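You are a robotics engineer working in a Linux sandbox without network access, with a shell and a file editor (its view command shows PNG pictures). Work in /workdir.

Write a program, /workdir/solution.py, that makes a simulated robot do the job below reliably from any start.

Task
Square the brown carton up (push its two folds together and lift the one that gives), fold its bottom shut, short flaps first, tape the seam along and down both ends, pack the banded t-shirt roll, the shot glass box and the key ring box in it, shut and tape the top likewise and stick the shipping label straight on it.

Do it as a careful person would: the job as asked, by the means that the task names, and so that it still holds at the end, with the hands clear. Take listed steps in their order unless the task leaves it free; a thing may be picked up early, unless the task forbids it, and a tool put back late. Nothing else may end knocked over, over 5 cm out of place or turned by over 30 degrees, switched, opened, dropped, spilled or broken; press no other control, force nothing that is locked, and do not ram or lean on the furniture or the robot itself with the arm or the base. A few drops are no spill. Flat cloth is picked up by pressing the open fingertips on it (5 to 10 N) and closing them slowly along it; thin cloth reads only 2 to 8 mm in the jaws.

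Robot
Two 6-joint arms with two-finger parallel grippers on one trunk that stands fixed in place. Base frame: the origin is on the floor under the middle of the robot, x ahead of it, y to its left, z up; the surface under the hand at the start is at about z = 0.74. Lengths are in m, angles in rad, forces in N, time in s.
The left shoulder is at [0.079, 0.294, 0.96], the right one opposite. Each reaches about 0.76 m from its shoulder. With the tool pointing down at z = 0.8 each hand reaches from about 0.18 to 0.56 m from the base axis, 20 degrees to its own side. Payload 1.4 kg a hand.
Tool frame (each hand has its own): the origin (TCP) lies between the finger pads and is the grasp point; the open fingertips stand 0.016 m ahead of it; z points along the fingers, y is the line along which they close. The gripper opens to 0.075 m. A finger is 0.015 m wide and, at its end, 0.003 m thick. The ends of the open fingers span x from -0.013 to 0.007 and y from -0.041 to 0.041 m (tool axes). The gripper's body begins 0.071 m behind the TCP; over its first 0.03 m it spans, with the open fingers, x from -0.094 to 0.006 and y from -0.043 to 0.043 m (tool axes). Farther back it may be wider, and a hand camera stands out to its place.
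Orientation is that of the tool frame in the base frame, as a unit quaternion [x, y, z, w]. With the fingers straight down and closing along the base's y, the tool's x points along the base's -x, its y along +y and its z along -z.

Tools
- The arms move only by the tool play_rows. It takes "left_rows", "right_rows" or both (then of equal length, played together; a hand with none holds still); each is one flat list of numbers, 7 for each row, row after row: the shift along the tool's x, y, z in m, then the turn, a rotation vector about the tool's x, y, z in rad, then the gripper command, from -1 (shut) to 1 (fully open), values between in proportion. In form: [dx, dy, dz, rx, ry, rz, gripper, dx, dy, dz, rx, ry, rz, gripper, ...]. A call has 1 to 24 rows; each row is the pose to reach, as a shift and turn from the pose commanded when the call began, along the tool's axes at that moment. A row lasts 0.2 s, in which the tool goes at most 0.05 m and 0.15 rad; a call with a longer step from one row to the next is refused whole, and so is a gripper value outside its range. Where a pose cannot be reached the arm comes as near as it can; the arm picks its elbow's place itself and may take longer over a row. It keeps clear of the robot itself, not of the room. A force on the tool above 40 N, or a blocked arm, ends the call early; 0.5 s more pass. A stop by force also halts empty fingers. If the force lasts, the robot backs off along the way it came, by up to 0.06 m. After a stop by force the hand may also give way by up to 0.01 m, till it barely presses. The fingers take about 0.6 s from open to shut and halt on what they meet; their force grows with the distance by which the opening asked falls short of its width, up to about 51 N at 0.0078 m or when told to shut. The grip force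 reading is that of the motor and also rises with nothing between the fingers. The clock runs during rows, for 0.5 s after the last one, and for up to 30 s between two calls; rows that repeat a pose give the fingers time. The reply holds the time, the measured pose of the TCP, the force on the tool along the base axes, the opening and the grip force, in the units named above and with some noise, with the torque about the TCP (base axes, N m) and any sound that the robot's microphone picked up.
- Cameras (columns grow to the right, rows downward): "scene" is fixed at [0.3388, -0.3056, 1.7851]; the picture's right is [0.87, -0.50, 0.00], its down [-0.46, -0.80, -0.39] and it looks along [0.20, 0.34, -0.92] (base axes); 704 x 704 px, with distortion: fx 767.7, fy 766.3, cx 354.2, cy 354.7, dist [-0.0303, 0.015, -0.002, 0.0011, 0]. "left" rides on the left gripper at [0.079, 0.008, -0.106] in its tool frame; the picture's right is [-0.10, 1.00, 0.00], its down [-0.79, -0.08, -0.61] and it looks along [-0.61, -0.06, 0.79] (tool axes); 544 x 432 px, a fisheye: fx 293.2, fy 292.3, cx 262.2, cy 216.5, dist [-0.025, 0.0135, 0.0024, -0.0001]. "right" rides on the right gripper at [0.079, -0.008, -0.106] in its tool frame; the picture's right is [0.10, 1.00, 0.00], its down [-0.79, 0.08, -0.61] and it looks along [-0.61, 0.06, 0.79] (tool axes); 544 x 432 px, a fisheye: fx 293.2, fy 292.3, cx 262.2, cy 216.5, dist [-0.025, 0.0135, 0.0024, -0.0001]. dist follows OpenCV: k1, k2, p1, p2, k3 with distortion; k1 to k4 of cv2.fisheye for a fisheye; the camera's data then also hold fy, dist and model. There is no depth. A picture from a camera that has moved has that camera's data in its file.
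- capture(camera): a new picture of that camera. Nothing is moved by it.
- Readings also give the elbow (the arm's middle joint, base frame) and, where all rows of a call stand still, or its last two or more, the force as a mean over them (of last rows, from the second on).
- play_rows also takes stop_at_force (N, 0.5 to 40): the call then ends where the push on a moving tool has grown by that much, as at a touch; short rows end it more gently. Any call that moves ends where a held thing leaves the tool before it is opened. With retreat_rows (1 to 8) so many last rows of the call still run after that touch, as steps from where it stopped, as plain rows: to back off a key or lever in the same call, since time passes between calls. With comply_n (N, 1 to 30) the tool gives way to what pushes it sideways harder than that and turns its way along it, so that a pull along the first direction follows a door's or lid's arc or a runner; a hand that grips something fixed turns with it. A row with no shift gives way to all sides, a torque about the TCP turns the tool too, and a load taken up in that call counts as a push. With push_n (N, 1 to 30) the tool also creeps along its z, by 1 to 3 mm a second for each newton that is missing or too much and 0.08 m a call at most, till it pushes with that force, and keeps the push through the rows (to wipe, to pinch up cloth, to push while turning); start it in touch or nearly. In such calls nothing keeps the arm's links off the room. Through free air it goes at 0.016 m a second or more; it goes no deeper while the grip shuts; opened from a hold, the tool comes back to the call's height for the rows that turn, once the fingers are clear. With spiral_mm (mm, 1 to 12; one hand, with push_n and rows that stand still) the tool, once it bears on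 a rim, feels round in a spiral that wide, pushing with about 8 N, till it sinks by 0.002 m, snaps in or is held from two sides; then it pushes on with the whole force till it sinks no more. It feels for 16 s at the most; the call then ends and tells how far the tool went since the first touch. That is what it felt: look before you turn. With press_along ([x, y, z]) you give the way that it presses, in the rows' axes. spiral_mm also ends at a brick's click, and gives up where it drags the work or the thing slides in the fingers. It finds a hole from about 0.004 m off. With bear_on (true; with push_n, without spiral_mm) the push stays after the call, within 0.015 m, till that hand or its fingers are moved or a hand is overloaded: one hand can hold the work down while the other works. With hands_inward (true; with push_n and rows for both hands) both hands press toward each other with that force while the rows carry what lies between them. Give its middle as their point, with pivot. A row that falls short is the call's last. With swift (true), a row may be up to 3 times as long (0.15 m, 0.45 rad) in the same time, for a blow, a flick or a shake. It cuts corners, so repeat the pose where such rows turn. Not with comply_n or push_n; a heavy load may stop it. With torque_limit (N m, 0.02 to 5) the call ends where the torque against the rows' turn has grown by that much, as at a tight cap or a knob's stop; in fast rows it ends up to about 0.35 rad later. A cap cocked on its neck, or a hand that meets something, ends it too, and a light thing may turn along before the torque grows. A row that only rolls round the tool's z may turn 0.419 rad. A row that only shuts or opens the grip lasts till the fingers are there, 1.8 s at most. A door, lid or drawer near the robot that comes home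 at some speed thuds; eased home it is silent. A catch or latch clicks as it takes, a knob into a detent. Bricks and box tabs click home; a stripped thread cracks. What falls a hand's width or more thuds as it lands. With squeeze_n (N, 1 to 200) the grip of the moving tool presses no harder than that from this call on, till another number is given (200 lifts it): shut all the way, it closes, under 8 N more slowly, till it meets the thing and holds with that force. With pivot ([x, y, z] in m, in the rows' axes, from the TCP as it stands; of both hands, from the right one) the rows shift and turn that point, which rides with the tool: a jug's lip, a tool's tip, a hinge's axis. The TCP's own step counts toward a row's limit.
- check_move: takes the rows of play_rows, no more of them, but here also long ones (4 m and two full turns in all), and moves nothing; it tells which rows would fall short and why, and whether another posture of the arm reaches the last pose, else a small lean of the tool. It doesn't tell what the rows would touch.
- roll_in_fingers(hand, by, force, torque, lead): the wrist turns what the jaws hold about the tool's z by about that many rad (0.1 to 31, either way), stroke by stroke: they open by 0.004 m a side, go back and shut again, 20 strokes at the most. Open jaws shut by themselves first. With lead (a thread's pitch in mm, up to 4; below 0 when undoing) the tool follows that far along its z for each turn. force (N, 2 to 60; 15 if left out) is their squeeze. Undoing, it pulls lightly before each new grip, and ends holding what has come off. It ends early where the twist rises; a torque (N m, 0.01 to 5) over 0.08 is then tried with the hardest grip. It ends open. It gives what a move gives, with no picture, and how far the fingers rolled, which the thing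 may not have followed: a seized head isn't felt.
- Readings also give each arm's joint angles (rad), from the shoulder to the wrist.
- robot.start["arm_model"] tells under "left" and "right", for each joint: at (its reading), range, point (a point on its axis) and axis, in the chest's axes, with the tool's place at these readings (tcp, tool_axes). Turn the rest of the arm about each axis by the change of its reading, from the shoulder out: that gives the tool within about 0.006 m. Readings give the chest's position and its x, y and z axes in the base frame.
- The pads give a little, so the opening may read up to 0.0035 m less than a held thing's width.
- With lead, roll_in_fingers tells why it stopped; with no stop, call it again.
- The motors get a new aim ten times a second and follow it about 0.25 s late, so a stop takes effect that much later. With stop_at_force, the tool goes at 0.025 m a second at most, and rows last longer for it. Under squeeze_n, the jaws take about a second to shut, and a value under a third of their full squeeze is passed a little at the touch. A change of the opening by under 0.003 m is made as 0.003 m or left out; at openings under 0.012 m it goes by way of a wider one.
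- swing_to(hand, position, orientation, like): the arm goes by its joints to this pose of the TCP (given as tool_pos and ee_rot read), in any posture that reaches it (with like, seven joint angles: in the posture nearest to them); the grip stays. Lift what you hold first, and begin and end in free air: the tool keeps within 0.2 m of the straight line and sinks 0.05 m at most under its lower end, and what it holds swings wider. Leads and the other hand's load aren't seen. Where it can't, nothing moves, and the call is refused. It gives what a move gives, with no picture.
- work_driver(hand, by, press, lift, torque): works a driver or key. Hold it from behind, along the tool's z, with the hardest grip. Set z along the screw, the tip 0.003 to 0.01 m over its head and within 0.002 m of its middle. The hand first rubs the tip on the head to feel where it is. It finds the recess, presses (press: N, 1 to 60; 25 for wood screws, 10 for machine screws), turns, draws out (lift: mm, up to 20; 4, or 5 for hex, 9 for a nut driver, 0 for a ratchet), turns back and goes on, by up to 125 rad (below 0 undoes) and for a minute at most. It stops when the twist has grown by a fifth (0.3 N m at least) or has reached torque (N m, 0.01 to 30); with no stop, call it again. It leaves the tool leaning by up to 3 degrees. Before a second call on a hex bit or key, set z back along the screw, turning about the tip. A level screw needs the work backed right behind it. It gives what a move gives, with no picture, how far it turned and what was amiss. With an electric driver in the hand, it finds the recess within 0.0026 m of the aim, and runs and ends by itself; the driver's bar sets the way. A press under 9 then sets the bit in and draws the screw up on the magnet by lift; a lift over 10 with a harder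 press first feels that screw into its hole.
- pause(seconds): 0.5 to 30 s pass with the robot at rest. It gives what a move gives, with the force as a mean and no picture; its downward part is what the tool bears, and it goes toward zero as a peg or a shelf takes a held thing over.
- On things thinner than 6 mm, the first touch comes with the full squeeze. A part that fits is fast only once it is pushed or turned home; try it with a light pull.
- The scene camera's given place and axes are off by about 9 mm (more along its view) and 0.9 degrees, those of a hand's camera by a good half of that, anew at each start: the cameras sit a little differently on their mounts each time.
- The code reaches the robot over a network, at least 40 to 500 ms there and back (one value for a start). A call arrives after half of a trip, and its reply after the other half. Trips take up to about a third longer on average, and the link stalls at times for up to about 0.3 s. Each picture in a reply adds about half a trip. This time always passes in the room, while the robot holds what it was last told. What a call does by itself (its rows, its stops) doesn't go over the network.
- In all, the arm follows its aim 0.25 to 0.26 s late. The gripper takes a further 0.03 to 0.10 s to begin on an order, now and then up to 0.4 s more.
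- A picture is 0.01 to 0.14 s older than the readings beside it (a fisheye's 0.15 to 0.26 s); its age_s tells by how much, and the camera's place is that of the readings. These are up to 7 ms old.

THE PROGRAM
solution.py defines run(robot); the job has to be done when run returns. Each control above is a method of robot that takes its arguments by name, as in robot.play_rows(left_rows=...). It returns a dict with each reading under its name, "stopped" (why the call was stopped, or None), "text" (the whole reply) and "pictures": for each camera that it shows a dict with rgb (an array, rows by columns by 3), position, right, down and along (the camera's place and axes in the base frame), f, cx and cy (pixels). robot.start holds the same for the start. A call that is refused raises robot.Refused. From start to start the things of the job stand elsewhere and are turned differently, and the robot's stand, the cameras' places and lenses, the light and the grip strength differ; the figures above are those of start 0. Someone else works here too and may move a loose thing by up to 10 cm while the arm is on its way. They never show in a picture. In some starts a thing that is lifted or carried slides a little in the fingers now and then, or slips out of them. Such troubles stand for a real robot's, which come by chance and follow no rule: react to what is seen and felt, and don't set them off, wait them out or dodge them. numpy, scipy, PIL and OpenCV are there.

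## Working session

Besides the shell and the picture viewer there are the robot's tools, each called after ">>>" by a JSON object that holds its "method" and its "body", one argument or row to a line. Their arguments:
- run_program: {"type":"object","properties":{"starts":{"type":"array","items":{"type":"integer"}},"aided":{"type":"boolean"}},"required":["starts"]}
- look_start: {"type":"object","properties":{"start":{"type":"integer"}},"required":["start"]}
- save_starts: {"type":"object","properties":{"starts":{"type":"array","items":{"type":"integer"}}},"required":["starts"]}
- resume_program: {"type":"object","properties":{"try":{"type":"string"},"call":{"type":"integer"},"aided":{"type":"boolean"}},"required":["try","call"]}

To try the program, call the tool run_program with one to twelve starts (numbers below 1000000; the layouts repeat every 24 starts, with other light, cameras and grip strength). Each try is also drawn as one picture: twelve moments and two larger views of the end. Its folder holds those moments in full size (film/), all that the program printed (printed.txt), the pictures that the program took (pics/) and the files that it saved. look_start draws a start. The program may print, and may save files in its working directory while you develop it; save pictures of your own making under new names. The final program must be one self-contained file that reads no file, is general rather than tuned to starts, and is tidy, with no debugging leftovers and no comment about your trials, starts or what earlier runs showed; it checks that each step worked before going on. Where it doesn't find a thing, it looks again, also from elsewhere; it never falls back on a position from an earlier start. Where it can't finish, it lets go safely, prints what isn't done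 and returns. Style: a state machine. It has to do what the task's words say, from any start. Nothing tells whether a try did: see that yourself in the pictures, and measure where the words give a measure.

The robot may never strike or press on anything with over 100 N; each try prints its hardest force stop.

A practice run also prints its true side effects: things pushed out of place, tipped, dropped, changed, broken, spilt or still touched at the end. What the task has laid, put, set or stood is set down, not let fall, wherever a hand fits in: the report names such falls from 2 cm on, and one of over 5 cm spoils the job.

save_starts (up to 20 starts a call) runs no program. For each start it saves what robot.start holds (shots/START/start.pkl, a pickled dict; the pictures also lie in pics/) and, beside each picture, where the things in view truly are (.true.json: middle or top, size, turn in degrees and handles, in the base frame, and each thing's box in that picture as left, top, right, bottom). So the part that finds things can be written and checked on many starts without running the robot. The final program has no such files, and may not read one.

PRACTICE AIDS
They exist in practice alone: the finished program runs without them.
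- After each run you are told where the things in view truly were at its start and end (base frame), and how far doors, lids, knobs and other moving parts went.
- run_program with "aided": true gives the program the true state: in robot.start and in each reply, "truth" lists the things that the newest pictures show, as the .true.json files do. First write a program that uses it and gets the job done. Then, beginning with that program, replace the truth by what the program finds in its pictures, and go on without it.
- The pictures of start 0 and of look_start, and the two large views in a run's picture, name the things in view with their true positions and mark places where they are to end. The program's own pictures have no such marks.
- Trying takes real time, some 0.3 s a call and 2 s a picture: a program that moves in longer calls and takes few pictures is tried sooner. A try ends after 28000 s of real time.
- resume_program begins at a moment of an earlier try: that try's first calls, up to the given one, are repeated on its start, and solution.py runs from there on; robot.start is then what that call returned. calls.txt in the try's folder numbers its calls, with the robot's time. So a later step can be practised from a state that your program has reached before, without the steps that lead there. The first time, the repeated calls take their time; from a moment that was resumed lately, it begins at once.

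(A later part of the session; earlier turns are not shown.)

```bash
cd /workdir; cat src/1_geometry.py src/2_arms.py
```

```text
"""Squares up a flat carton, tapes its bottom, packs three goods, tapes its top and sticks the label on.

The file reads from the bottom up: `Job` is the state machine, `Eyes` finds things in pictures, `Rig` moves the
arms, and the rest is geometry. Lengths are in m and forces in N; angles are in degrees except for joints.
"""
import itertools
import re
from collections import Counter, namedtuple
from contextlib import suppress
from dataclasses import dataclass, replace

import cv2
import numpy as np
from scipy.optimize import least_squares
from scipy.spatial.transform import Rotation


class Trouble(Exception):
    """A step did not go as it should."""


# ---------------------------------------------------------------------------------------------------------- geometry

TABLE = 0.74
X, Y, UP = np.eye(3)
ORIGIN = np.zeros(3)


def sin(degrees):
    return np.sin(np.radians(degrees))


def cos(degrees):
    return np.cos(np.radians(degrees))


def unit(v):
    v = np.asarray(v, float)
    return v / np.linalg.norm(v, axis=-1, keepdims=True)


def heading(degrees):
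    return np.array([cos(degrees), sin(degrees), 0.0])


def rot(axis, degrees):
    return Rotation.from_rotvec(unit(axis) * np.radians(degrees)).as_matrix()


def axes_zx(z, x):
    """The rotation whose z is the first direction and whose x lies as near as can be to the second."""
    z = unit(z)
    x = unit(x - np.dot(x, z) * z)
    return np.column_stack([x, np.cross(z, x), z])


def axes_zy(z, y):
    z = unit(z)
    y = unit(y - np.dot(y, z) * z)
    return np.column_stack([np.cross(y, z), y, z])


def pose(place=ORIGIN, axes=np.eye(3)):
    T = np.eye(4)
    T[:3, :3], T[:3, 3] = axes, place
    return T


def level(x, y, z, yaw):
    return pose([x, y, z], rot(UP, yaw))


def yaw_of(T):
    return float(np.degrees(np.arctan2(T[1, 0], T[0, 0])))


def wrapped(degrees, period=360):
    return (degrees + period / 2) % period - period / 2


def moved(T, shift):
    return pose(T[:3, 3] + shift, T[:3, :3])


def raised(T, height):
    return moved(T, height * UP)


def backed(T, distance):
    """A tool pose drawn back along its fingers."""
    return moved(T, -distance * T[:3, 2])


def inv(T):
    return pose(-T[:3, :3].T @ T[:3, 3], T[:3, :3].T)


def apply(T, points):
    return np.asarray(points, float) @ T[:3, :3].T + T[:3, 3]


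def apart(A, B):
    """The distance and the angle between two poses."""
    return np.linalg.norm(B[:3, 3] - A[:3, 3]), np.degrees(Rotation.from_matrix(A[:3, :3].T @ B[:3, :3]).magnitude())


def near(A, B, distance, angle):
    d, a = apart(A, B)
    return d <= distance and a <= angle


def blend(A, B, t):
    turn = Rotation.from_matrix(A[:3, :3].T @ B[:3, :3]).as_rotvec()
    return pose(A[:3, 3] + t * (B[:3, 3] - A[:3, 3]), A[:3, :3] @ Rotation.from_rotvec(t * turn).as_matrix())


def grid(*ranges):
    """All combinations of the given values, one to a row."""
    return np.stack(np.meshgrid(*ranges, indexing="ij"), -1).reshape(-1, len(ranges)).astype(float)


def box(T, low, high):
    """A box that spans low to high in the frame T, as its middle's pose and its half sizes."""
    low, high = np.asarray(low, float), np.asarray(high, float)
    return T @ pose((low + high) / 2), np.abs(high - low) / 2


def box_distance(points, shape):
    T, half = shape
    d = np.abs((points - T[:3, 3]) @ T[:3, :3]) - half
    return np.linalg.norm(np.maximum(d, 0), axis=-1) + np.minimum(d.max(-1), 0)


def box_points(shape, count=2):
    T, half = shape
    return apply(T, half * grid(*[np.linspace(-1, 1, count)] * 3))


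# -------------------------------------------------------------------------------------------------------------- arms

UPPER_ARM, FOREARM, FOREARM_BEND, WRIST = 0.264, np.hypot(0.245, 0.06), np.arctan2(0.06, 0.245), 0.074
WRIST_IN_TOOL = np.array([-0.044, 0.0, -0.1663])
FINGERTIP, CAMERA_IN_TOOL = np.array([0.0, 0.0, 0.016]), np.array([0.079, 0.0, -0.106])
DOWN = axes_zx(-UP, -X)
WIDE_OPEN = 0.075
JOINT_LOW = np.array([-2.583, -1.536, 0.035, -1.536, 0.035, -2.059])
JOINT_HIGH = np.array([3.019, 2.059, 3.054, 1.536, 3.107, 2.059])
JOINT_STIFFNESS = np.array([80.0, 80.0, 80.0, 10.0, 10.0, 10.0])
GUARDED_BALLS = np.array([[-0.044, 0, -0.125, 0.071], [-0.044, 0, -0.085, 0.042], [0.085, 0, -0.11, 0.032], [0, 0, 0, 0.035]])
STAND = [box(pose(), [-0.3, -0.8, 0.5], [0.16, 0.8, 0.84]), box(pose(), [-0.3, -0.2, 0.5], [0.06, 0.2, 1.5]),
         box(pose(), [0, 0.24, 0.8], [0.098, 0.36, 1.0]), box(pose(), [0, -0.36, 0.8], [0.098, -0.24, 1.0])]
CLUTTER_TOP, TABLE_EDGE = TABLE + 0.075, 0.2
MAP_CORNER, MAP_CELL, MAP_SHAPE = np.array([0.1, -0.75]), 0.005, (160, 300)
NO_BALLS = np.zeros((0, 4))


def tip(place, axes, point=FINGERTIP):
    """The tool pose that has the given axes and puts a point of the tool, by default the shut fingertips, at a place."""
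    return pose(np.asarray(place, float) - axes @ point, axes)


def hand_balls(opening):
    """The gripper as balls (x, y, z, radius) in the tool's frame."""
    w = opening / 2
    finger = np.array([[-0.003, w + 0.002, 0.006, 0.010], [-0.008, w + 0.004, -0.015, 0.014], [-0.028, w + 0.004, -0.018, 0.012],
                       [-0.012, w + 0.007, -0.045, 0.018], [-0.047, w + 0.007, -0.047, 0.018],
                       [-0.018, w + 0.007, -0.078, 0.024], [-0.070, w + 0.007, -0.078, 0.024]])
    body = [[-0.044, 0, -0.088, 0.042], [-0.044, 0, -0.125, 0.055], [0.035, 0, -0.118, 0.018], [0.085, 0, -0.11, 0.03]]
    return np.vstack([finger, finger * [1, -1, 1, 1], body])


class Links:
    """An arm's geometry. The offsets are what its joints truly stand beyond their readings; the shift moves its base."""

    def __init__(self, side, offsets=np.zeros(6), shift=ORIGIN):
        self.side, self.offsets, self.base = side, offsets, np.array([0.06, 0.3 * side, 0.96]) + shift

    def forward(self, q):
        """The tool's poses and the places of shoulder, elbow, knuckle and wrist, for rows of joint readings."""
        s, q = self.side, q + self.offsets
        azimuth, pitch = -s * q[..., 0:1], q[..., 1:4].sum(-1, keepdims=True) - np.pi / 2
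        yaw, roll = s * (q[..., 4:5] - np.pi / 2), -s * q[..., 5:6]
        out = np.concatenate([np.cos(azimuth), np.sin(azimuth), 0 * azimuth], -1)

        def leaning(angle):
            return np.sin(angle) * out + np.cos(angle) * UP

        shoulder = self.base + 0.02 * out
        elbow = shoulder + UPPER_ARM * leaning(q[..., 1:2])
        knuckle = elbow + FOREARM * leaning(q[..., 1:2] + q[..., 2:3] - FOREARM_BEND)
        wrist = knuckle + WRIST * leaning(pitch + np.pi / 2)
        z = np.cos(yaw) * leaning(pitch + np.pi / 2) + np.sin(yaw) * np.cross(UP, out)
        x = -np.cos(roll) * leaning(pitch) - np.sin(roll) * np.cross(z, leaning(pitch))
        T = np.zeros(q.shape[:-1] + (4, 4))
        T[..., :3, :3] = np.stack([x, np.cross(z, x), z], -1)
        T[..., :3, 3] = wrist - T[..., :3, :3] @ WRIST_IN_TOOL
        T[..., 3, 3] = 1
        return T, (shoulder, elbow, knuckle, wrist)

    def solve(self, T):
        """The joint readings for tool poses, and the room left to the nearest limit (rad; below 0 when out of reach)."""
        s, T = self.side, np.asarray(T)
        x, z = T[..., :3, 0], T[..., :3, 2]
        wrist = T[..., :3, 3] + T[..., :3, :3] @ WRIST_IN_TOOL - self.base
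        azimuth = np.arctan2(wrist[..., 1], wrist[..., 0])
        out = np.stack([np.cos(azimuth), np.sin(azimuth), 0 * azimuth], -1)
        yaw = np.arcsin(np.clip((z * np.cross(UP, out)).sum(-1), -1, 1))
        pitch = (np.arctan2(-z[..., 2], (z * out).sum(-1)) + 1.6) % (2 * np.pi) - 1.6
        under = -np.sin(pitch)[..., None] * out - np.cos(pitch)[..., None] * UP
        r, h = (wrist * out).sum(-1) - 0.02 - WRIST * np.cos(pitch), wrist[..., 2] + WRIST * np.sin(pitch)
        far = np.hypot(r, h)
        bend = np.arccos(np.clip((far ** 2 - UPPER_ARM ** 2 - FOREARM ** 2) / (2 * UPPER_ARM * FOREARM), -1, 1))
        lift = np.arctan2(r, h) - np.arctan2(FOREARM * np.sin(bend), UPPER_ARM + FOREARM * np.cos(bend))
        elbow = bend + FOREARM_BEND
        roll = np.arctan2((np.cross(under, x) * z).sum(-1), (under * x).sum(-1))
        q = np.stack([-s * azimuth, lift, elbow, pitch - lift - elbow + np.pi / 2, np.pi / 2 + s * yaw, -s * roll], -1) - self.offsets
        return q, np.minimum(np.minimum(q - JOINT_LOW, JOINT_HIGH - q).min(-1), 12 * (UPPER_ARM + FOREARM - far))

    def true_pose(self, read):
        """Where the tool is when the robot reads it at a pose."""
        return self.forward(Links(self.side).solve(read)[0])[0]

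    def balls(self, q, tool):
        """The centres and radii of the balls that stand for the arm: six up to the knuckle, knuckle, wrist, then the tool's."""
        T, (shoulder, elbow, knuckle, wrist) = self.forward(q)
        links = [(shoulder + elbow) / 2] + [elbow + t * (knuckle - elbow) for t in (0, 0.2, 0.4, 0.6, 0.8, 1)] + [wrist]
        held = tool[:, :3] @ np.swapaxes(T[..., :3, :3], -1, -2) + T[..., None, :3, 3]
        return np.concatenate([np.stack(links, -2), held], -2), np.array([0.05, 0.05, 0.04, 0.04, 0.04, 0.04, 0.06, 0.06, *tool[:, 3]])

    def reach(self, T):
        """The room to the joints' limits (rad) or to where the robot guards its own stand (0.1 for each cm), whichever is less."""
        q, room = self.solve(T)
        centres = Links(self.side).balls(q, GUARDED_BALLS)[0][..., 6:, :]
        radii = np.array([0.04, 0.04, *GUARDED_BALLS[:, 3]])
        return np.minimum(room, 10 * np.min([(box_distance(centres, b) - radii).min(-1) for b in STAND], axis=0))

    def bearing(self, place):
        return float(np.degrees(np.arctan2(place[1] - self.base[1], place[0] - self.base[0])))


@dataclass
class Room:
    """What an arm has to keep clear of: boxes, a map of the distances to the clutter on the table, and the other arm."""
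    boxes: list
    clutter: np.ndarray
    other_arm: tuple = None

    def distances(self, points):
        """The distances of points from the clutter and from each box."""
        cell = np.clip(np.round((points[..., :2] - MAP_CORNER) / MAP_CELL).astype(int), 0, np.array(MAP_SHAPE) - 1)
        clutter = np.hypot(self.clutter[cell[..., 0], cell[..., 1]], np.maximum(points[..., 2] - CLUTTER_TOP, 0))
        return np.stack([clutter] + [box_distance(points, b) for b in self.boxes], -1)

    def clearances(self, arm, q, tool):
        """The least distances of an arm from the table (first), the stand, the things and the other arm."""
        centres, radii = arm.balls(q, tool)
        lower, sizes = centres[..., 4:, :], radii[4:]
        least = [(lower[..., 2] - sizes).min(-1) - TABLE] + [(box_distance(lower[..., 2:, :], b) - sizes[2:]).min(-1) for b in STAND]
        least += list(np.moveaxis((self.distances(lower) - sizes[:, None]).min(-2), -1, 0))
        if self.other_arm is not None:
            others, other_radii = self.other_arm
            square = (centres ** 2).sum(-1)[..., None] + (others ** 2).sum(-1) - 2 * centres @ others.T
            least.append((np.sqrt(np.maximum(square, 0)) - radii[:, None] - other_radii).min((-1, -2)))
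        return np.stack(least, -1)


def ease(arm, poses, room, tool):
    """The room that an arm has at the worst of its poses: to its limits (rad), or to the things (0.1 at a touch, 0.15 for each cm)."""
    clear = room.clearances(arm, arm.solve(poses)[0], tool)[..., 1 + len(STAND):].min((-1, -2))
    return np.minimum(arm.reach(poses).min(-1), 0.1 + 15 * clear)


def choose(arm, poses_for, options, room, tool, cost=lambda *option: 0.0):
    """The option whose poses are easiest, less its cost."""
    options = list(options)
    poses = np.array([poses_for(*option) for option in options])
    in_reach = arm.reach(poses).min(-1)
    score = np.minimum(ease(arm, poses, room, tool), 0.35) + 5 * np.minimum(in_reach - 0.05, 0)
    best = int(np.argmax(score - [cost(*option) for option in options]))
    if in_reach[best] < 0:
        raise Trouble(f"the {arm.name} hand cannot reach")
    return options[best]


def find_way(arm, start, goal, tool, room, margin):
    """Rows of joint angles that lead from start to goal round the obstacles, and how far they cut into the margin."""
    ends = arm.solve([start, goal])[0]
    tight = np.minimum(room.clearances(arm, ends, tool), margin)
    end_balls = arm.balls(ends, tool)[0]
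    t = np.linspace(0, 1, 12, endpoint=False)[:, None]

    def lay(vias):
        knots = [np.broadcast_to(ends[0], vias[:, 0].shape), *np.swapaxes(vias, 0, 1), np.broadcast_to(ends[1], vias[:, 0].shape)]
        return np.concatenate([a[:, None] + t * (b - a)[:, None] for a, b in zip(knots, knots[1:])] + [knots[-1][:, None]], 1)

    def judge(vias):
        q = lay(vias)
        centres = arm.balls(q, tool)[0]
        away = [np.linalg.norm(centres - balls, axis=-1).max(-1)[..., None] for balls in end_balls]
        wanted = np.minimum(margin, np.minimum(*[clear + 0.12 * d for clear, d in zip(tight, away)]))
        cut = np.maximum(wanted - room.clearances(arm, q, tool), 0).max(-1)
        outward = np.stack([np.cos(q[..., 0]), -arm.side * np.sin(q[..., 0])], -1)
        cut = np.maximum(cut, 0.07 - ((centres[..., 7, :2] - arm.base[:2]) * outward).sum(-1))
        steps = np.linalg.norm(np.diff(centres, axis=1), axis=-1).max(-1)
        return steps.sum(1) + 2 * (steps ** 2).sum(1) + 60 * cut.max(1) + 10 * cut.sum(1), cut.max(1)

    def limited(vias):
        return np.clip(vias, np.maximum(JOINT_LOW + 0.06, [-9, -9, 0.55, -9, -9, -9]), JOINT_HIGH - 0.06)

    seeds = [[ends[0] + k / 4 * (ends[1] - ends[0]) for k in (1, 2, 3)]]
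    for back, height in ((0.0, 0.05), (0.0, 0.12), (0.05, 0.03), (0.06, 0.1)):
        first, last = arm.solve([raised(backed(T, back), height) for T in (start, goal)])[0]
        seeds += [limited(np.array([first, (first + last) / 2 - [0, lift, 0, -lift, 0, 0], last])) for lift in (0, 0.3)]
    seeds, dice, found = np.array(seeds), np.random.default_rng(0), []
    costs, cuts = judge(seeds)
    for i in np.argsort(costs)[:3]:
        best, cost, cut = seeds[i], costs[i], cuts[i]
        for _ in range(35):
            if cut < 0.002:
                break
            noise = dice.choice([0.03, 0.08, 0.2, 0.5], (32, 1, 1)) * (dice.normal(size=(32, 1, 6)) + dice.normal(size=(32, 3, 6)))
            tries = limited(best + noise * (dice.random((32, 3, 1)) < 0.6))
            new_costs, new_cuts = judge(tries)
            k = int(np.argmin(new_costs))
            if new_costs[k] < cost:
                best, cost, cut = tries[k], new_costs[k], new_cuts[k]
        found.append((cut, best))
        if cut < 0.3 * margin:
            break
    cut, best = min(found, key=lambda way: way[0])
    return lay(best[None])[0], cut


def thinned(poses, step=0.04, turn=7.5):
    """The same way in as few rows as the limits of a row allow."""
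    fine = [poses[0]]
    for A, B in zip(poses, poses[1:]):
        d, a = apart(A, B)
        n = int(5 * max(d / step, a / turn)) + 1
        fine += [blend(A, B, (i + 1) / n) for i in range(n)]
    rows = [fine[0]]
    for T, following in zip(fine[1:], fine[2:]):
        if not near(rows[-1], following, step, turn):
            rows.append(T)
    return rows[1:] + [fine[-1]]


Load = namedtuple("Load", "balls weight middle point", defaults=(NO_BALLS, 0.0, FINGERTIP, FINGERTIP))
Load.__doc__ = "What a hand holds, in the tool's frame: its shape, weight, centre of mass and the point that does the pushing."


class Arm(Links):
    """An arm that is moved by true tool poses in the base frame, with its give under loads and pushes allowed for."""

    def __init__(self, rig, name, side):
        super().__init__(side)
        self.rig, self.name, self.other, self.load, self.held = rig, name, None, Load(), None
        self.jaws = self.opening
        self.halted()

    def halted(self):
        self.sent, self.goal, self.push = self.read, self.at, ORIGIN

    def adopt(self, links):
        self.offsets, self.base = links.offsets, links.base
        self.goal = self.true_pose(self.sent)

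    @property
    def read(self):
        last = self.rig.last
        return pose(last[self.name + "_tool_pos"], Rotation.from_quat(last[self.name + "_ee_rot"]).as_matrix())

    @property
    def at(self):
        return self.true_pose(self.read)

    @property
    def opening(self):
        return self.rig.last[self.name + "_finger_gap"]

    @property
    def tool(self):
        return np.vstack([hand_balls(max(self.opening, self.jaws)), self.load.balls])

    def shape(self, T=None):
        return self.balls(self.solve(self.at if T is None else T)[0], self.tool)

    def aim(self, T, push):
        """The pose to ask for so that the tool is at T while it bears its load and exerts the push."""
        q, load = self.solve(T)[0], self.load
        nearby = self.forward(q + np.vstack([np.zeros(6), 1e-5 * np.eye(6)]))[0]
        work = (nearby @ [*load.middle, 1])[:, 2] * load.weight + (nearby @ [*load.point, 1])[:, :3] @ push
        return Links(self.side).forward(q + (work[1:] - work[0]) / 1e-5 / JOINT_STIFFNESS)[0]

    def move(self, way, push=None, **options):
        self.rig.go({self: way}, push=None if push is None else {self: push}, **options)

    def grip(self, width, squeeze=200):
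        """Sets the jaws and returns the opening that they come to. A springy thing may halt the call; it is then repeated."""
        goal, self.jaws = self.goal, width
        try:
            self.move(goal, hold=4, squeeze_n=squeeze)
        except Trouble:
            self.move(goal, hold=3, squeeze_n=squeeze)
        return self.opening

    def settle(self, goal, rounds=1):
        """Takes out what friction and load have left between the tool and a place."""
        for _ in range(rounds):
            miss = goal[:3, 3] - self.at[:3, 3]
            if np.linalg.norm(miss) > 0.0015:
                self.move(moved(self.goal, np.clip(miss, -0.015, 0.015)), step=0.006)

    def travel(self, goal, room, width=None, margin=0.02):
        """Goes to a pose through free air and sets the jaws on the way."""
        if self.reach(goal) < -0.02:
            raise Trouble(f"the {self.name} hand cannot reach")
        if width is not None:
            self.jaws = width
        q, cut = find_way(self, self.goal, goal, self.tool, replace(room, other_arm=self.other.shape()), margin)
        if cut > 0.8 * margin:
            raise Trouble(f"the {self.name} arm finds no free way")
        self.push = ORIGIN
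        self.rig.play({self: thinned([self.goal, *self.forward(q[1:-1])[0], goal]) + [goal]})


class Rig:
    """The link to the robot, which plays the moves of one arm or of both."""

    def __init__(self, robot):
        self.robot, self.last, self.sounds = robot, robot.start, []
        self.arms = left, right = Arm(self, "left", 1.0), Arm(self, "right", -1.0)
        left.other, right.other = right, left

    def play(self, paths, pushes=None, **options):
        """Plays equally long lists of poses, one for each arm that moves."""
        count = len(next(iter(paths.values())))
        pushes = pushes or {arm: [arm.push] * count for arm in paths}
        table, before = [], {arm: arm.sent for arm in paths}
        for k in range(count):
            aims = {arm: arm.aim(paths[arm][k], pushes[arm][k]) for arm in paths}
            n = int(max(max(d / 0.049, a / 8.45) for d, a in (apart(before[arm], aims[arm]) for arm in paths))) + 1
            table += [{arm: blend(before[arm], aims[arm], (i + 1) / n) for arm in paths} for i in range(n)]
            before = aims
        for part in np.array_split(np.arange(len(table)), -(-len(table) // 24)):
            rows = {}
            for arm in paths:
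                grip = np.clip(2 * arm.jaws / WIDE_OPEN - 1, -1, 1)
                steps = [inv(arm.sent) @ table[k][arm] for k in part]
                rows[arm.name + "_rows"] = [round(float(v), 6) for D in steps
                                            for v in (*D[:3, 3], *Rotation.from_matrix(D[:3, :3]).as_rotvec(), grip)]
            try:
                self.last = self.robot.play_rows(**rows, **options)
            except self.robot.Refused as refusal:
                raise Trouble(f"a move was refused: {refusal}") from None
            self.sounds += re.findall(r"\w+", " ".join(re.findall(r"heard: (.*)", self.last["text"])))
            why = self.last["stopped"] or ("a pose was out of reach" if "out of reach" in self.last["text"] else None)
            for arm in paths:
                arm.sent, arm.goal, arm.push = table[part[-1]][arm], paths[arm][-1], pushes[arm][-1]
                if why:
                    arm.halted()
            if why:
                raise Trouble(why)

    def go(self, ways, step=0.04, turn=8.0, hold=0, push=None, **options):
        """Moves arms together through their poses, by at most `step` and `turn` a row, and adds `hold` rows at rest.

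        `push` gives for an arm the force to exert at each of its poses, or one force for all; it stays until changed."""
        push = push or {}
        ways = {arm: np.reshape(ways.get(arm, arm.goal), (-1, 4, 4)) for arm in self.arms if arm in ways or arm in push}
        legs = max(len(way) for way in ways.values())
        ways = {arm: [arm.goal, *way, *[way[-1]] * (legs - len(way))] for arm, way in ways.items()}
        forces = {arm: [arm.push, *np.broadcast_to(push.get(arm, arm.push), (legs, 3))] for arm in ways}
        paths, pushes = {arm: [] for arm in ways}, {arm: [] for arm in ways}
        for k in range(legs):
            gaps = [apart(way[k], way[k + 1]) for way in ways.values()]
            change = max(np.linalg.norm(f[k + 1] - f[k]) for f in forces.values())
            n = max(1, int(np.ceil(max(change / 3, *(max(d / step, a / turn) for d, a in gaps)) - 1e-6)))
            shares = [(i + 1) / n for i in range(n)] + [1.0] * (hold if k == legs - 1 else 0)
            for arm, way in ways.items():
                paths[arm] += [blend(way[k], way[k + 1], t) for t in shares]
                pushes[arm] += [forces[arm][k] + t * (forces[arm][k + 1] - forces[arm][k]) for t in shares]
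        self.play(paths, pushes, **options)

    def picture(self, camera):
        self.last = self.robot.capture(camera=camera)
        return self.last["pictures"][camera]
```

```bash
cd /workdir; cat src/3_things.py src/4_camera.py src/5_eyes.py
```

```text
# ------------------------------------------------------------------------------------------------------------ things

HALF_LONG, HALF_WIDE, HALF_HIGH, FLAP, BOARD = 0.1067, 0.0767, 0.053, 0.074, 0.0035
SHORT_FLAPS, LONG_FLAPS = (0, 2), (1, 3)
FLAT_SHEAR = 88.0


@dataclass(frozen=True)
class Carton:
    """The carton. Its frame has x along the seam and z out of the end that is being worked on.

    The sides are numbered from +x round by +y. `flaps` and `under` tell how far the flaps at this end and at the other
    are folded in; `shear` is how far the walls are from square."""
    frame: np.ndarray
    shear: float = 0.0
    flaps: tuple = (0.0, 0.0, 0.0, 0.0)
    under: tuple = (0.0, 0.0, 0.0, 0.0)

    @property
    def standing(self):
        return self.frame[2, 2] > 0.7

    def hinge(self, k):
        """The frame of a flap's crease: x along it, y inward, z up the wall."""
        across = np.array([sin(self.shear), cos(self.shear), 0.0])
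        sign = 1 if k < 2 else -1
        if k in LONG_FLAPS:
            return self.frame @ pose(sign * HALF_WIDE * across + 0.051 * UP, axes_zy(UP, -sign * Y))
        return self.frame @ pose(sign * HALF_LONG * X + 0.047 * UP, axes_zx(UP, sign * across))

    def flap(self, k, angle=None):
        return self.hinge(k) @ pose(axes=rot(X, -(self.flaps[k] if angle is None else angle)))

    def folded(self, k, angle):
        return replace(self, flaps=tuple(float(angle) if i == k else a for i, a in enumerate(self.flaps)))

    def at(self, frame):
        return replace(self, frame=frame)

    def reversed(self):
        """The same carton, with the other end as the one that is being worked on."""
        order = (0, 3, 2, 1)
        return Carton(self.frame @ pose(axes=rot(X, 180)), -self.shear, tuple(self.under[k] for k in order),
                      tuple(self.flaps[k] for k in order))

    def boxes(self, skip=None):
        """Its shape as obstacles, which may leave one flap out."""
        half = np.array([HALF_LONG + HALF_WIDE * abs(sin(self.shear)), HALF_WIDE * cos(self.shear)]) + 0.003
        shapes = [box(self.frame, [*-half, -HALF_HIGH - FLAP * cos(min(self.under))], [*half, HALF_HIGH])]
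        for k in range(4):
            n = 0.105 if k in LONG_FLAPS else 0.074
            if k != skip:
                shapes.append(box(self.flap(k), [-n, -0.002, 0], [n, 0.002, FLAP]))
        return shapes


def lying(x, y, yaw, shear):
    """The carton on a long wall, with the end that is being worked on to the left of the seam's direction."""
    axes = rot(UP, yaw) @ np.column_stack([X, -UP, Y])
    return Carton(pose([x, y, TABLE + BOARD / 2 + max(HALF_WIDE * cos(shear), 0.004)], axes), shear)


Good = namedtuple("Good", "size hand grip_height squeeze side lean")
GOODS = {"t-shirt roll": Good((0.15, 0.054, 0.04), "left", 0.026, 15, 0.036, 20),
         "shot glass box": Good((0.088, 0.045, 0.045), "right", 0.032, 15, 0.028, 10),
         "key ring box": Good((0.09, 0.05, 0.026), "right", 0.024, 15, 0.028, 6)}
CARTON, GUN, LABEL = "carton", "tape gun", "label"

# The gun's frame is in the middle of its handle, with x toward the head and z up while it lies on its side.
GUN_HEIGHT, GUN_WEIGHT, HANDLE_WIDTH, ROLLER_RADIUS = TABLE + 0.029, 3.8, 0.022, 0.0125
ROLLER, GUN_MIDDLE = np.array([0.234, -0.033, 0.0]), np.array([0.115, 0.01, 0.0])
GUN_BALLS = np.array([[-0.045, 0, 0, 0.02], [-0.015, 0, 0, 0.02], [0.015, 0, 0, 0.02], [0.05, 0, 0, 0.02], [0.127, 0.027, 0, 0.058],
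                      [0.1, -0.01, -0.018, 0.014], [0.19, -0.015, 0, 0.026], [0.234, -0.033, 0.014, 0.0135],
                      [0.234, -0.033, -0.014, 0.0135]])

# The label's frame is in its middle, with x away from the end that overhangs the feeder.
LABEL_HEIGHT, LABEL_LENGTH, LABEL_WIDTH = TABLE + 0.075, 0.114, 0.076
HEIGHTS = {GUN: GUN_HEIGHT, LABEL: LABEL_HEIGHT}


def thing_boxes(name, T):
    """The shape of a loose thing, or of the label with its feeder, at a pose."""
    if name == GUN:
        return [box(T, [-0.06, -0.012, -0.029], [0.06, 0.012, 0.016]), box(T, [0.06, -0.03, -0.029], [0.185, 0.082, 0.029]),
                box(T, [0.18, -0.047, -0.029], [0.248, 0.02, 0.029])]
    if name == LABEL:
        return [box(T, [-0.033, -0.06, -0.075], [0.085, 0.06, 0]), box(T, [-0.057, -0.038, -0.002], [0, 0.038, 0])]
    length, width, height = GOODS[name].size
    return [box(T, [-length / 2, -width / 2, 0], [length / 2, width / 2, height])]


# ----------------------------------------------------------------------------------------------------------- cameras

def tones(rgb):
    """Lightness, redness and yellowness, on scales on which the light's strength and colour only add a constant."""
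    mix = np.array([[1 / 3, 1 / 3, 1 / 3], [2, -2, 0], [1, 1, -2]], np.float32)
    return np.log(np.asarray(rgb, np.float32) + 10) @ mix.T


class View:
    """A picture with its camera's lens, its pose as given and as corrected, and the balls (centres, radii) in its way."""

    def __init__(self, picture, blockers=None):
        self.rgb = np.ascontiguousarray(picture["rgb"]).astype(np.uint8)
        U, _, Vt = np.linalg.svd(np.column_stack([picture["right"], picture["down"], picture["along"]]).astype(float))
        self.given = self.pose = pose(picture["position"], U @ Vt)
        self.focal = np.array([picture["f"], picture.get("fy", picture["f"])], float)
        self.centre = np.array([picture["cx"], picture["cy"]], float)
        self.lens = np.array([*picture.get("dist", []), 0, 0, 0, 0, 0], float)[:5]
        self.fisheye = picture.get("model") == "fisheye"
        self.blockers = blockers
        self.tones = cv2.GaussianBlur(tones(self.rgb), (0, 0), 1.0 if self.fisheye else 0.7)

    @property
    def eye(self):
        return self.pose[:3, 3]

    def project(self, points):
        p, k = (np.asarray(points, float) - self.eye) @ self.pose[:3, :3], self.lens
        if self.fisheye:
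            r = np.maximum(np.hypot(p[..., 0], p[..., 1]), 1e-9)
            angle = np.minimum(np.arctan2(r, p[..., 2]), 1.6)
            a2 = angle * angle
            bent = p[..., :2] * (angle * (1 + a2 * (k[0] + a2 * (k[1] + a2 * (k[2] + a2 * k[3])))) / r)[..., None]
        else:
            x, y = (np.clip(p[..., i] / np.maximum(p[..., 2], 1e-3), -1.5, 1.5) for i in (0, 1))
            r2 = x * x + y * y
            radial = 1 + r2 * (k[0] + r2 * (k[1] + r2 * k[4]))
            bent = np.stack([x * radial + 2 * k[2] * x * y + k[3] * (r2 + 2 * x * x),
                             y * radial + k[2] * (r2 + 2 * y * y) + 2 * k[3] * x * y], -1)
        return bent * self.focal + self.centre

    def sample(self, image, points):
        """The values of a picture-sized image where the points show."""
        pixels = self.project(points).astype(np.float32)
        flat = np.resize(pixels.reshape(-1, 2), (-(-pixels.size // 2048), 1024, 2))
        values = cv2.remap(image, flat, None, cv2.INTER_LINEAR, borderMode=cv2.BORDER_REPLICATE)
        return values.reshape(-1, *image.shape[2:])[:pixels.size // 2].reshape(pixels.shape[:-1] + image.shape[2:])

    def outside(self, points, border=3):
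        pixels = self.project(points)
        return ((pixels < border) | (pixels > np.array(self.rgb.shape[1::-1]) - 1 - border)).any(-1)

    def hidden(self, points, balls):
        """Which points lie behind one of the balls."""
        rays = np.asarray(points) - self.eye
        lengths = np.linalg.norm(rays, axis=-1, keepdims=True)
        centres = balls[0] - self.eye
        along = np.clip(rays @ centres.T / lengths, 0, lengths)
        return ((centres ** 2).sum(-1) - 2 * along * (rays @ centres.T) / lengths + along ** 2 < balls[1] ** 2).any(-1)

    def shows(self, points):
        return ~self.outside(points) & ~self.hidden(points, self.blockers)

    def behind(self, points, shape, margin=0.0):
        """Which points lie in or behind a box."""
        T, half = shape
        start = apply(inv(T), self.eye)
        step = apply(inv(T), points) - start + 1e-12
        a, b = (-half - margin - start) / step, (half + margin - start) / step
        enter, leave = np.minimum(a, b).max(-1), np.maximum(a, b).min(-1)
        return (enter < leave) & (enter < 1) & (leave > 0)


# ------------------------------------------------------------------------------------------------------------ seeing

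def polish(score, start, steps, halvings=4):
    """Climbs from a start to the nearest peak of a score that takes many rows of parameters at once."""
    best, steps = np.array(start, float), np.array(steps, float)
    stencil = grid(*[(0, -1, 1)] * len(best))
    for _ in range(60):
        tries = best + stencil * steps
        scores = score(tries)
        k = int(np.argmax(scores))
        best = tries[k]
        if k == 0:
            steps, halvings = steps / 2, halvings - 1
            if halvings < 0:
                break
    return best, float(scores[k])


def placed(points, spots):
    """Points of a thing's own frame for each row (x, y, yaw) of spots."""
    x, y, yaw = (spots[:, i, None] for i in range(3))
    a, b, z = points.T
    return np.stack([x + a * cos(yaw) - b * sin(yaw), y + a * sin(yaw) + b * cos(yaw), z + 0 * x], -1)


class Look:
    """How a thing looks from above: points of its top, in its own frame but at their true heights, and their tones."""

    def __init__(self, points, colours, cell=0.004):
        self.points, self.tones, self.cell = points, colours, cell

    @classmethod
    def painted(cls, spacing, *patches):
        """Patches painted one over the other, each (colour, height, x0, x1, y0, y1) or (colour, height, x, y, radius),
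        in mm. A colour of None leaves the patch out."""
        points = grid(*[np.arange(-260 + spacing / 2, 260, spacing)] * 2, [0])
        colours, (x, y, _) = np.full((len(points), 3), np.nan), points.T
        for colour, height, *shape in patches:
            if len(shape) == 3:
                inside = np.hypot(x - shape[0], y - shape[1]) <= shape[2]
            else:
                inside = (shape[0] <= x) & (x <= shape[1]) & (shape[2] <= y) & (y <= shape[3])
            colours[inside], points[inside, 2] = colour or np.nan, height
        used = ~np.isnan(colours[:, 0])
        return cls(points[used] / 1000 + TABLE * UP, tones(colours[used]), max(0.004, 0.002 * spacing))

    def likeness(self, view, points, shown=slice(None)):
        """How well the picture matches at each set of places for the points: 1 if fully, 0 if not at all."""
        seen, wanted = view.sample(view.tones, points[..., shown, :]), self.tones[shown]
        seen, wanted = seen - seen.mean(-2, keepdims=True), wanted - wanted.mean(0)
        return 2 * (seen * wanted).sum((-1, -2)) / ((seen ** 2).sum((-1, -2)) + (wanted ** 2).sum())

    def candidates(self, view, low, high, count=5):
        """The spots between two corners where the thing is most likely to lie."""
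        n = int(np.linalg.norm(self.points[:, :2], axis=1).max() / self.cell) + 1
        xs, ys = (np.arange(a - n * self.cell, b + n * self.cell, self.cell / 2) for a, b in zip(low, high))
        plan = view.sample(view.tones, grid(xs, ys, [np.median(self.points[:, 2])])).reshape(len(xs), len(ys), 3)
        plan = cv2.resize(plan, None, fx=0.5, fy=0.5, interpolation=cv2.INTER_AREA)
        yaws, scores = np.arange(0, 360, 10), []
        for yaw in yaws:
            cells = tuple(np.round(placed(self.points, np.array([[0, 0, yaw]]))[0, :, :2] / self.cell).astype(int).T + n)
            mask, pattern = np.zeros((2 * n + 1,) * 2, np.float32), np.zeros((2 * n + 1,) * 2 + (3,), np.float32)
            np.add.at(mask, cells, 1 / len(self.points))
            np.add.at(pattern, cells, (self.tones - self.tones.mean(0)) / len(self.points))
            means = [cv2.matchTemplate(image, mask, cv2.TM_CCORR) for image in (*cv2.split(plan), (plan ** 2).sum(-1))]
            spread = means[3] - sum(mean ** 2 for mean in means[:3])
            scores.append(2 * cv2.matchTemplate(plan, pattern, cv2.TM_CCORR) / (spread + self.tones.var(0).sum()))
        scores, spots = np.array(scores), []
        for _ in range(count):
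            k, i, j = np.unravel_index(np.argmax(scores), scores.shape)
            spots.append((low[0] + i * self.cell, low[1] + j * self.cell, yaws[k]))
            scores[np.abs(wrapped(yaws - yaws[k])) < 60, max(i - 5, 0):i + 6, max(j - 5, 0):j + 6] = -1
        return np.array(spots)

    def fit(self, view, spot, least_shown):
        """The spot (x, y, yaw) nearby that matches best, and its likeness, if enough of the thing is in sight."""
        shown = view.shows(placed(self.points, np.array([spot]))[0])
        if shown.mean() < least_shown:
            return None, -1.0
        return polish(lambda spots: self.likeness(view, placed(self.points, spots), shown), spot, (0.003, 0.003, 4))

    def find(self, view, low=(0.18, -0.55), high=(0.78, 0.62)):
        return max((self.fit(view, spot, 0.88) for spot in self.candidates(view, low, high)), key=lambda match: match[1])


GREY, WHITE, DARK, RED, AMBER, BROWN = (140, 140, 140), (190, 190, 190), (42, 43, 47), (160, 52, 48), (150, 95, 42), (150, 116, 80)
LOOKS = {
    "t-shirt roll": Look.painted(2.5, (GREY, 20, -88, 88, -39, 39), (None, 0, -81, 81, -32, 32), (DARK, 36, -73, 73, -22, 22),
                         ((190, 150, 105), 38, -25, 25, -22, 22), ((215, 210, 210), 40, -16, 16, -11, 11), ((220, 125, 70), 40, 0, 0, 9)),
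    "shot glass box": Look.painted(1.5, (WHITE, 45, -43, 43, -21, 21), ((145, 175, 187), 45, -37, -1, 5, 14), ((115, 155, 180), 45, -37, -1, -5, 5),
                           ((110, 125, 165), 45, -37, -1, -15, -5), ((130, 130, 133), 45, 9, 37, 1, 9), ((130, 130, 133), 45, 7, 39, -9, -1)),
    "key ring box": Look.painted(1.5, ((200, 165, 190), 26, -44, 44, -24, 24), ((195, 90, 145), 26, -17, 0, 16), ((205, 175, 75), 26, -17, 0, 6),
                         ((135, 112, 132), 26, 15, 38, 1, 11), ((135, 112, 132), 26, 13, 40, -11, -1)),
    GUN: Look.painted(3, (GREY, 25, -75, 55, -33, 33), (None, 0, -68, 60, -22, 22), (RED, 44, -58, 58, -10, 10), (AMBER, 53, 127, 27, 52),
              (RED, 55, 127, 27, 37), (DARK, 56, 234, -33, 10)),
    LABEL: Look.painted(2, (DARK, 75, -30, 80, -56, 56), (WHITE, 75, -57, 57, -38, 38), ((115, 115, 115), 75, -45, -21, -26, 26),
                ((155, 155, 155), 75, 10, 50, -15, 33))}
FLAT_LOOK = Look.painted(4, (GREY, 5, -205, 205, -147, 147), (BROWN, 8, -182, 182, -125, 125), ((70, 55, 40), 10, 28, 32, -122, -52),
                 ((70, 55, 40), 10, 28, 32, 52, 122))


def find_thing(view, name, was=None):
    """The pose of a loose thing, within a hand's length of where it was if that is given."""
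    spot, likeness = LOOKS[name].find(view, *([] if was is None else [was[:2, 3] - 0.15, was[:2, 3] + 0.15]))
    return level(spot[0], spot[1], HEIGHTS.get(name, TABLE), spot[2]) if likeness > 0.74 else None


def still_there(view, name, place):
    """Whether the part of a thing that is in sight shows at the given place."""
    spot, likeness = LOOKS[name].fit(view, (*place[:2, 3], yaw_of(place)), 0.4)
    return likeness > 0.62 and near(level(spot[0], spot[1], place[2, 3], spot[2]), place, 0.008, 6)


def find_flat(view):
    spot, likeness = FLAT_LOOK.find(view, (0.25, -0.2), (0.68, 0.3))
    return lying(*spot, FLAT_SHEAR) if likeness > 0.5 else None


def clutter_map(views, boxes):
    """For each cell of the table, the distance to the nearest cell that no view shows bare or under one of the boxes."""
    cells = grid(*[corner + MAP_CELL * np.arange(n) for corner, n in zip(MAP_CORNER, MAP_SHAPE)], [TABLE])
    bare, known = np.zeros(len(cells), bool), np.zeros(len(cells), bool)
    for view in views:
        light = cv2.GaussianBlur(np.log(view.rgb.astype(np.float32).mean(-1) + 8), (0, 0), 1.0)
        slope = np.hypot(cv2.Sobel(light, -1, 1, 0), cv2.Sobel(light, -1, 0, 1)) / 8
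        shown, brightness = view.shows(cells), view.sample(light, cells)
        smooth = shown & (view.sample(cv2.dilate(slope, np.ones((3, 3))), cells) < 0.09)
        bare |= smooth & (brightness > np.percentile(brightness[smooth], 70) - 0.85)
        known |= np.any([view.behind(cells, shape, 0.014) for shape in boxes], 0) & ~view.outside(cells)
    free = (bare | known | (cells[:, 0] < TABLE_EDGE + 0.02)).reshape(MAP_SHAPE).astype(np.uint8)
    _, islands, sizes, _ = cv2.connectedComponentsWithStats(1 - free)
    free[sizes[islands, cv2.CC_STAT_AREA] < 12] = 1
    return cv2.distanceTransform(free, cv2.DIST_L2, 5) * MAP_CELL
```

```bash
cd /workdir; cat src/6_calibration.py src/7_bench.py
```

```text
# ------------------------------------------------------------------------------------------------------- calibration

# Patches that are easy to know again, as (x, y, height, half length, half width) in mm in the thing's frame.
LANDMARKS = {"t-shirt roll": [(0, 0, 39, 32, 15)], "shot glass box": [(0, 0, 45, 42, 20)], "key ring box": [(0, 0, 26, 43, 22)],
             GUN: [(127, 27, 55, 44, 44)], LABEL: [(-22, 0, 75, 30, 46), (38, 0, 75, 30, 46)],
             CARTON: [(x, y, z, 28, 28) for x, z in ((180, 4), (30, 12), (-180, 8)) for y in (-115, 115)]}


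def landmarks(view, places):
    """The patches that a view shows on the things, each as its middle and its look about that middle."""
    marks = []
    for name, T in places.items():
        for x, y, z, half_length, half_width in np.array(LANDMARKS[name]) / 1000:
            middle = np.array([*apply(T, [x, y, 0])[:2], TABLE + z])
            points = middle + grid(np.arange(-half_length, half_length, 0.003), np.arange(-half_width, half_width, 0.003), [0]) @ T[:3, :3].T
            if view.shows(points).all():
                marks.append((middle, Look(points - middle * [1, 1, 0], view.sample(view.tones, points))))
    return marks


def track(view, middle, look, span):
    """The pixel where a landmark shows, up to `span` from where it should."""
    def likeness(spots):
        return look.likeness(view, placed(look.points, spots))

    spots = grid(*[c + np.arange(-span, span + 0.001, 0.004) for c in middle[:2]], [0])
    if view.outside(middle, 10) or (view.eye - middle) @ UP < 0.4 * np.linalg.norm(view.eye - middle):
        return None
    spot, score = polish(likeness, spots[np.argmax(likeness(spots))], (0.002, 0.002, 3), 3)
    if score > 0.6 and view.shows(placed(look.points, spot[None])).mean() > 0.95:
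        return view.project([*spot[:2], middle[2]])
    return None


class Calibration:
    """How the cameras sit on their mounts and how far the arms are from their readings. Each of its numbers counts in
    units of the error that is to be expected."""

    SCENE = np.array([0.009, 0.009, 0.014, 0.013, 0.013, 0.013])
    MOUNT = np.array([0.004, 0.004, 0.004, 0.006, 0.006, 0.006])
    JOINTS, SAG = np.radians([0.4, 0.4, 0.4, 3.5, 0.5, 3.5]), np.radians([0, 0.6, 0.1, 0, -0.6, 0])
    BASE = 0.0015

    def __init__(self, numbers=np.zeros(36)):
        def nudge(change):
            return pose(change[:3], Rotation.from_rotvec(change[3:]).as_matrix())

        self.numbers, self.scene, self.mounts, self.links = numbers, nudge(self.SCENE * numbers[:6]), {}, {}
        for side, own in ((1.0, numbers[6:21]), (-1.0, numbers[21:])):
            # However the joints are off, the tool is about where it is read while it points down ahead of its shoulder.
            home, offsets = pose([0.35, 0.3 * side, 0.85], DOWN), self.SAG + self.JOINTS * own[6:12]
            shift = home[:3, 3] - Links(side, offsets).true_pose(home)[:3, 3] + self.BASE * own[12:]
            self.mounts[side], self.links[side] = nudge(self.MOUNT * own[:6]), Links(side, offsets, shift)

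    def correct(self, view, side=None, read=None):
        """Sets a view's pose; for a hand's camera it takes the arm's side and the tool's pose as read."""
        if side is None:
            view.pose = view.given @ self.scene
        else:
            view.pose = self.links[side].true_pose(read) @ inv(read) @ view.given @ self.mounts[side]
        return view

    def place(self, scene, seen):
        """Where a point of known height lies that the scene camera, taken as given, puts at `seen`."""
        camera = scene.given @ self.scene
        ray = camera[:3, :3] @ apply(inv(scene.given), seen)
        return camera[:3, 3] + ray * (seen[2] - camera[2, 3]) / ray[2]

    def misses(self, scene, sightings):
        """By how much the landmarks are missed in the hands' cameras, at their distance."""
        misses = []
        for side, read, view, marks, pixels in sightings:
            points = np.array([self.place(scene, mark) for mark in marks])
            self.correct(view, side, read)
            misses.append((view.project(points) - pixels) / view.focal * np.linalg.norm(points - view.eye, axis=1, keepdims=True))
        return np.vstack(misses)

    def fitted(self, scene, sightings, noise):
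        def residuals(numbers):
            off = Calibration(numbers).misses(scene, sightings) / noise
            square = (off ** 2).sum(1, keepdims=True) + 1e-9
            return np.concatenate([(off * np.sqrt(6 * np.log1p(square / 6) / square)).ravel(), numbers])

        return Calibration(least_squares(residuals, self.numbers, max_nfev=30).x)


def calibrated(scene, marks, hand_views):
    """Fits the calibration to the landmarks, which it looks for ever closer in the views from the hands."""
    fit = Calibration()
    for span, noise in ((0.06, 0.005), (0.016, 0.002)):
        sightings = []
        for side, read, view in hand_views:
            found = [(middle, track(fit.correct(view, side, read), fit.place(scene, middle), look, span)) for middle, look in marks]
            found = [pair for pair in found if pair[1] is not None]
            if found:
                sightings.append((side, read, view, *zip(*found)))
        if min(sum(sighting[0] == side for sighting in sightings) for side in (1, -1)) < 5:
            raise Trouble("the hands' cameras do not find the landmarks")
        fit = fit.fitted(scene, sightings, noise)
    misses = np.linalg.norm(fit.misses(scene, sightings), axis=1)
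    note("calibration", len(marks), len(misses), np.percentile(1000 * misses, [50, 90]), [np.degrees(l.offsets).round(1) for l in fit.links.values()])
    if np.median(misses) > 0.004:
        raise Trouble("the cameras and the arms do not agree")
    return fit


class Eyes:
    """The three cameras, brought into line with the arms."""

    def __init__(self, rig):
        self.rig, self.calibration, self.last = rig, Calibration(), None

    def scene(self):
        centres, radii = zip(*[arm.shape() for arm in self.rig.arms])
        self.last = self.calibration.correct(View(self.rig.picture("scene"), (np.vstack(centres), np.hstack(radii) + 0.008)))
        return self.last

    def hand(self, arm):
        picture = self.rig.picture(arm.name)
        centres, radii = zip([part[8:22] for part in arm.shape()], arm.other.shape())
        return self.calibration.correct(View(picture, (np.vstack(centres), np.hstack(radii))), arm.side, arm.read)

    def hidden(self, points, arm, T=None):
        """The share of the points that an arm hides from the scene camera."""
        centres, radii = arm.shape(T)
        return self.last.hidden(points, (centres, radii + 0.008)).mean()


# ------------------------------------------------------------------------------------------------ looking and handling

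Held = namedtuple("Held", "name grip home")


def aside_pose(arm, azimuth):
    """A hand drawn in near its shoulder, swung outward by the azimuth."""
    axes = rot(UP, arm.side * azimuth)
    return pose(arm.base + axes @ [0.24, 0, 0.04], axes @ axes_zx([0.3, 0, -1], -X))


def carried(name, grip):
    """The load of a thing that is held by the given grip."""
    back = inv(grip)
    if name == GUN:
        balls = np.column_stack([apply(back, GUN_BALLS[:, :3]), GUN_BALLS[:, 3]])
        return Load(balls, GUN_WEIGHT, apply(back, GUN_MIDDLE), apply(back, ROLLER))
    length, width, height = GOODS[name].size
    centres = apply(back, grid([(width - length) / 2, 0, (length - width) / 2], [0], [height / 2]))
    return Load(np.column_stack([centres, [0.03] * 3]), 1.0, centres[1])


def jaws_for(name):
    return 0.06 if name == GUN else GOODS[name].size[1] + 0.02


class Bench:
    """What is known of the things on the table, and the ways to find them, take them and put them down."""

    def __init__(self, robot):
        self.rig = Rig(robot)
        self.eyes = Eyes(self.rig)
        self.arms = self.left, self.right = self.rig.arms
        self.carton, self.places, self.clutter = None, {}, np.zeros(MAP_SHAPE)

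    def room(self, *skip):
        boxes = [b for name, T in self.places.items() if name not in skip for b in thing_boxes(name, T)]
        return Room(boxes + (self.carton.boxes() if self.carton and CARTON not in skip else []), self.clutter)

    def travel(self, arm, goal, width=None, margin=0.02):
        arm.travel(goal, self.room(), width, margin)

    def rest(self, arm, azimuth=0):
        if not near(arm.goal, aside_pose(arm, azimuth), 0.02, 8):
            self.travel(arm, aside_pose(arm, azimuth), margin=0.015)

    def clear_view(self, points, arms, allowed=0.03):
        """Swings those of the arms aside that hide the points from the scene camera."""
        for arm in arms:
            if self.eyes.hidden(points, arm) > allowed:
                self.rest(arm, min((0, 20, 40, 60, -15), key=lambda azimuth: 0.0002 * abs(azimuth)
                                   + max(self.eyes.hidden(points, arm, aside_pose(arm, azimuth)), allowed)))

    def peer(self, arm, target):
        """A picture of a place from a hand's camera."""
        def eye(turn, pitch, distance):
            way = heading(arm.bearing(target) + turn)
            along = way * cos(pitch) - UP * sin(pitch)
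            return [tip(target - distance * along, axes_zx(along, -way - UP) @ rot(Y, 18), CAMERA_IN_TOOL)]

        options = itertools.product((0, -25, 25), (40, 55, 70, 85, 100), (0.25, 0.3, 0.35))
        best = choose(arm, eye, options, replace(self.room(), other_arm=arm.other.shape()), hand_balls(WIDE_OPEN),
                      lambda turn, pitch, distance: 0.002 * (abs(turn) + abs(pitch - 80)))
        self.travel(arm, eye(*best)[0], WIDE_OPEN)
        return self.eyes.hand(arm)

    def views(self, points, arms):
        """Views of some points: from above, then with the arms swung right out, then from the hands' cameras."""
        if self.eyes.last.outside(points).mean() < 0.5:
            self.clear_view(points, arms)
            yield self.eyes.scene()
            for arm in arms:
                self.rest(arm, 60)
            yield self.eyes.scene()
        middle = points.mean(0)
        for arm in sorted(arms, key=lambda arm: -arm.side * middle[1]):
            for shift in ((0, 0), (0.12, 0), (-0.08, 0), (0, 0.13), (0, -0.13)):
                with suppress(Trouble):
                    yield self.peer(arm, middle + [*shift, 0])
            self.rest(arm, 20)

    def search(self, what, finder, points, arms=None):
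        for view in self.views(points, self.arms if arms is None else arms):
            found = finder(view)
            if found is not None:
                return found
        raise Trouble(f"the {what} is not to be seen")

    def find(self, name, arms=None):
        """Finds a loose thing afresh, near where it was last seen."""
        was = self.places[name]
        points = np.vstack([box_points(b, 3) for b in thing_boxes(name, was)])
        self.places[name] = self.search(name, lambda view: find_thing(view, name, was), points, arms)
        return self.places[name]

    def find_carton(self, arms=None):
        guess = self.carton
        points = np.vstack([box_points(b, 3) for b in guess.boxes()])
        self.carton = self.search(CARTON, lambda view: find_carton(view, guess), points, arms)
        return self.carton

    def approach(self, name, arm, pose_for, width, arms=None):
        """Brings a hand to the pose that `pose_for` gives for a thing's place, and makes sure that the thing is still there."""
        for _ in range(3):
            place = self.places[name]
            self.travel(arm, pose_for(place), width, 0.015)
            if still_there(self.eyes.hand(arm), name, place) or still_there(self.eyes.scene(), name, place):
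                return place
            if near(self.find(name, arms), place, 0.005, 4):
                self.travel(arm, pose_for(place), width, 0.015)
                return place
        raise Trouble(f"the {name} does not stay in its place")

    def pick_up(self, name, arm, grip_for, arms=None):
        """Takes a thing from the table by the grip that `grip_for` gives for its place, and returns that grip."""
        width, squeeze = (HANDLE_WIDTH, 200) if name == GUN else (GOODS[name].size[1], GOODS[name].squeeze)
        place = self.approach(name, arm, lambda T: backed(T @ grip_for(T), 0.065), jaws_for(name), arms)
        grip = grip_for(place)
        arm.move(place @ grip, step=0.02)
        if abs(arm.grip(0, squeeze) - width) > 0.006:
            raise Trouble(f"the {name} is not in the jaws")
        del self.places[name]
        arm.held, arm.load = Held(name, grip, place), carried(name, grip)
        arm.move(raised(place @ grip, 0.06), step=0.02)
        if arm.opening < width - 0.008:
            raise Trouble(f"the {name} has slipped out")
        return grip

    def set_down(self, arm, place):
        name, T = arm.held.name, place @ arm.held.grip
        self.travel(arm, raised(T, 0.05))
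        arm.move(raised(T, 0.003), step=0.015)
        arm.load = Load()
        arm.move(raised(T, -0.002), hold=1)
        arm.grip(jaws_for(name))
        arm.held, self.places[name] = None, place
        arm.move(backed(T, 0.065))

    def let_go(self, arm):
        """After a setback: sets down what a hand holds, or else draws it clear."""
        if arm.held and arm.opening > 0.01:
            arm.move(raised(arm.at, 0.03), ORIGIN, step=0.015)
            return self.set_down(arm, arm.held.home)
        if arm.held:
            name, grip, home = arm.held
            self.places[name] = level(*(arm.at @ inv(grip))[:2, 3], home[2, 3], yaw_of(home))
        arm.held, arm.load = None, Load()
        arm.move(arm.at, ORIGIN)
        arm.grip(max(arm.opening, 0.02))
        ways = [raised(backed(arm.at, back), up) for back, up in ((0.045, 0.015), (0.02, 0.035), (0, 0.04), (0.04, 0))]
        ways = [T for T in ways if arm.reach(T) > 0.03]
        if ways:
            arm.move(ways[0], step=0.015)

    def free_spot(self, name, spots, liked, arm, grips, room):
        """The place for a thing, of the spots (x, y, yaw), that is clear and near the liked one, and where the hand can
        take it by each kind of grip; `grips` lists for each kind the grips that would do."""
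        outline = np.vstack([box_points(b, 4) for b in thing_boxes(name, pose())])
        places = np.array([level(x, y, liked[2, 3], yaw) for x, y, yaw in spots])
        points = outline @ np.swapaxes(places[:, :3, :3], 1, 2) + places[:, None, :3, 3]
        clear = np.minimum(room.distances(points).min((1, 2)), points[..., 0].min(1) - TABLE_EDGE + 0.015)
        cost = 12 * np.maximum(0.025 - clear, 0) + 0.06 * self.eyes.last.outside(points).any(1)
        cost += np.linalg.norm(spots[:, :2] - liked[:2, 3], axis=1) + 0.0005 * np.abs(wrapped(spots[:, 2] - yaw_of(liked)))
        best = np.argsort(cost)[:1500]
        best = best[clear[best] > 0.003]
        if not len(best):
            raise Trouble(f"there is no room for the {name}")
        tool = hand_balls(jaws_for(name))
        eases = np.min([np.max([ease(arm, places[best, None] @ [grip, raised(grip, 0.06), backed(grip, 0.065)], room, tool)
                                for grip in kind], 0) for kind in grips], 0)
        k = np.argmin(cost[best] + 3 * np.maximum(0.2 - eases, 0))
        note("spot", name, spots[best[k]], round(clear[best[k]], 3), round(eases[k], 2))
        return places[best[k]]
```

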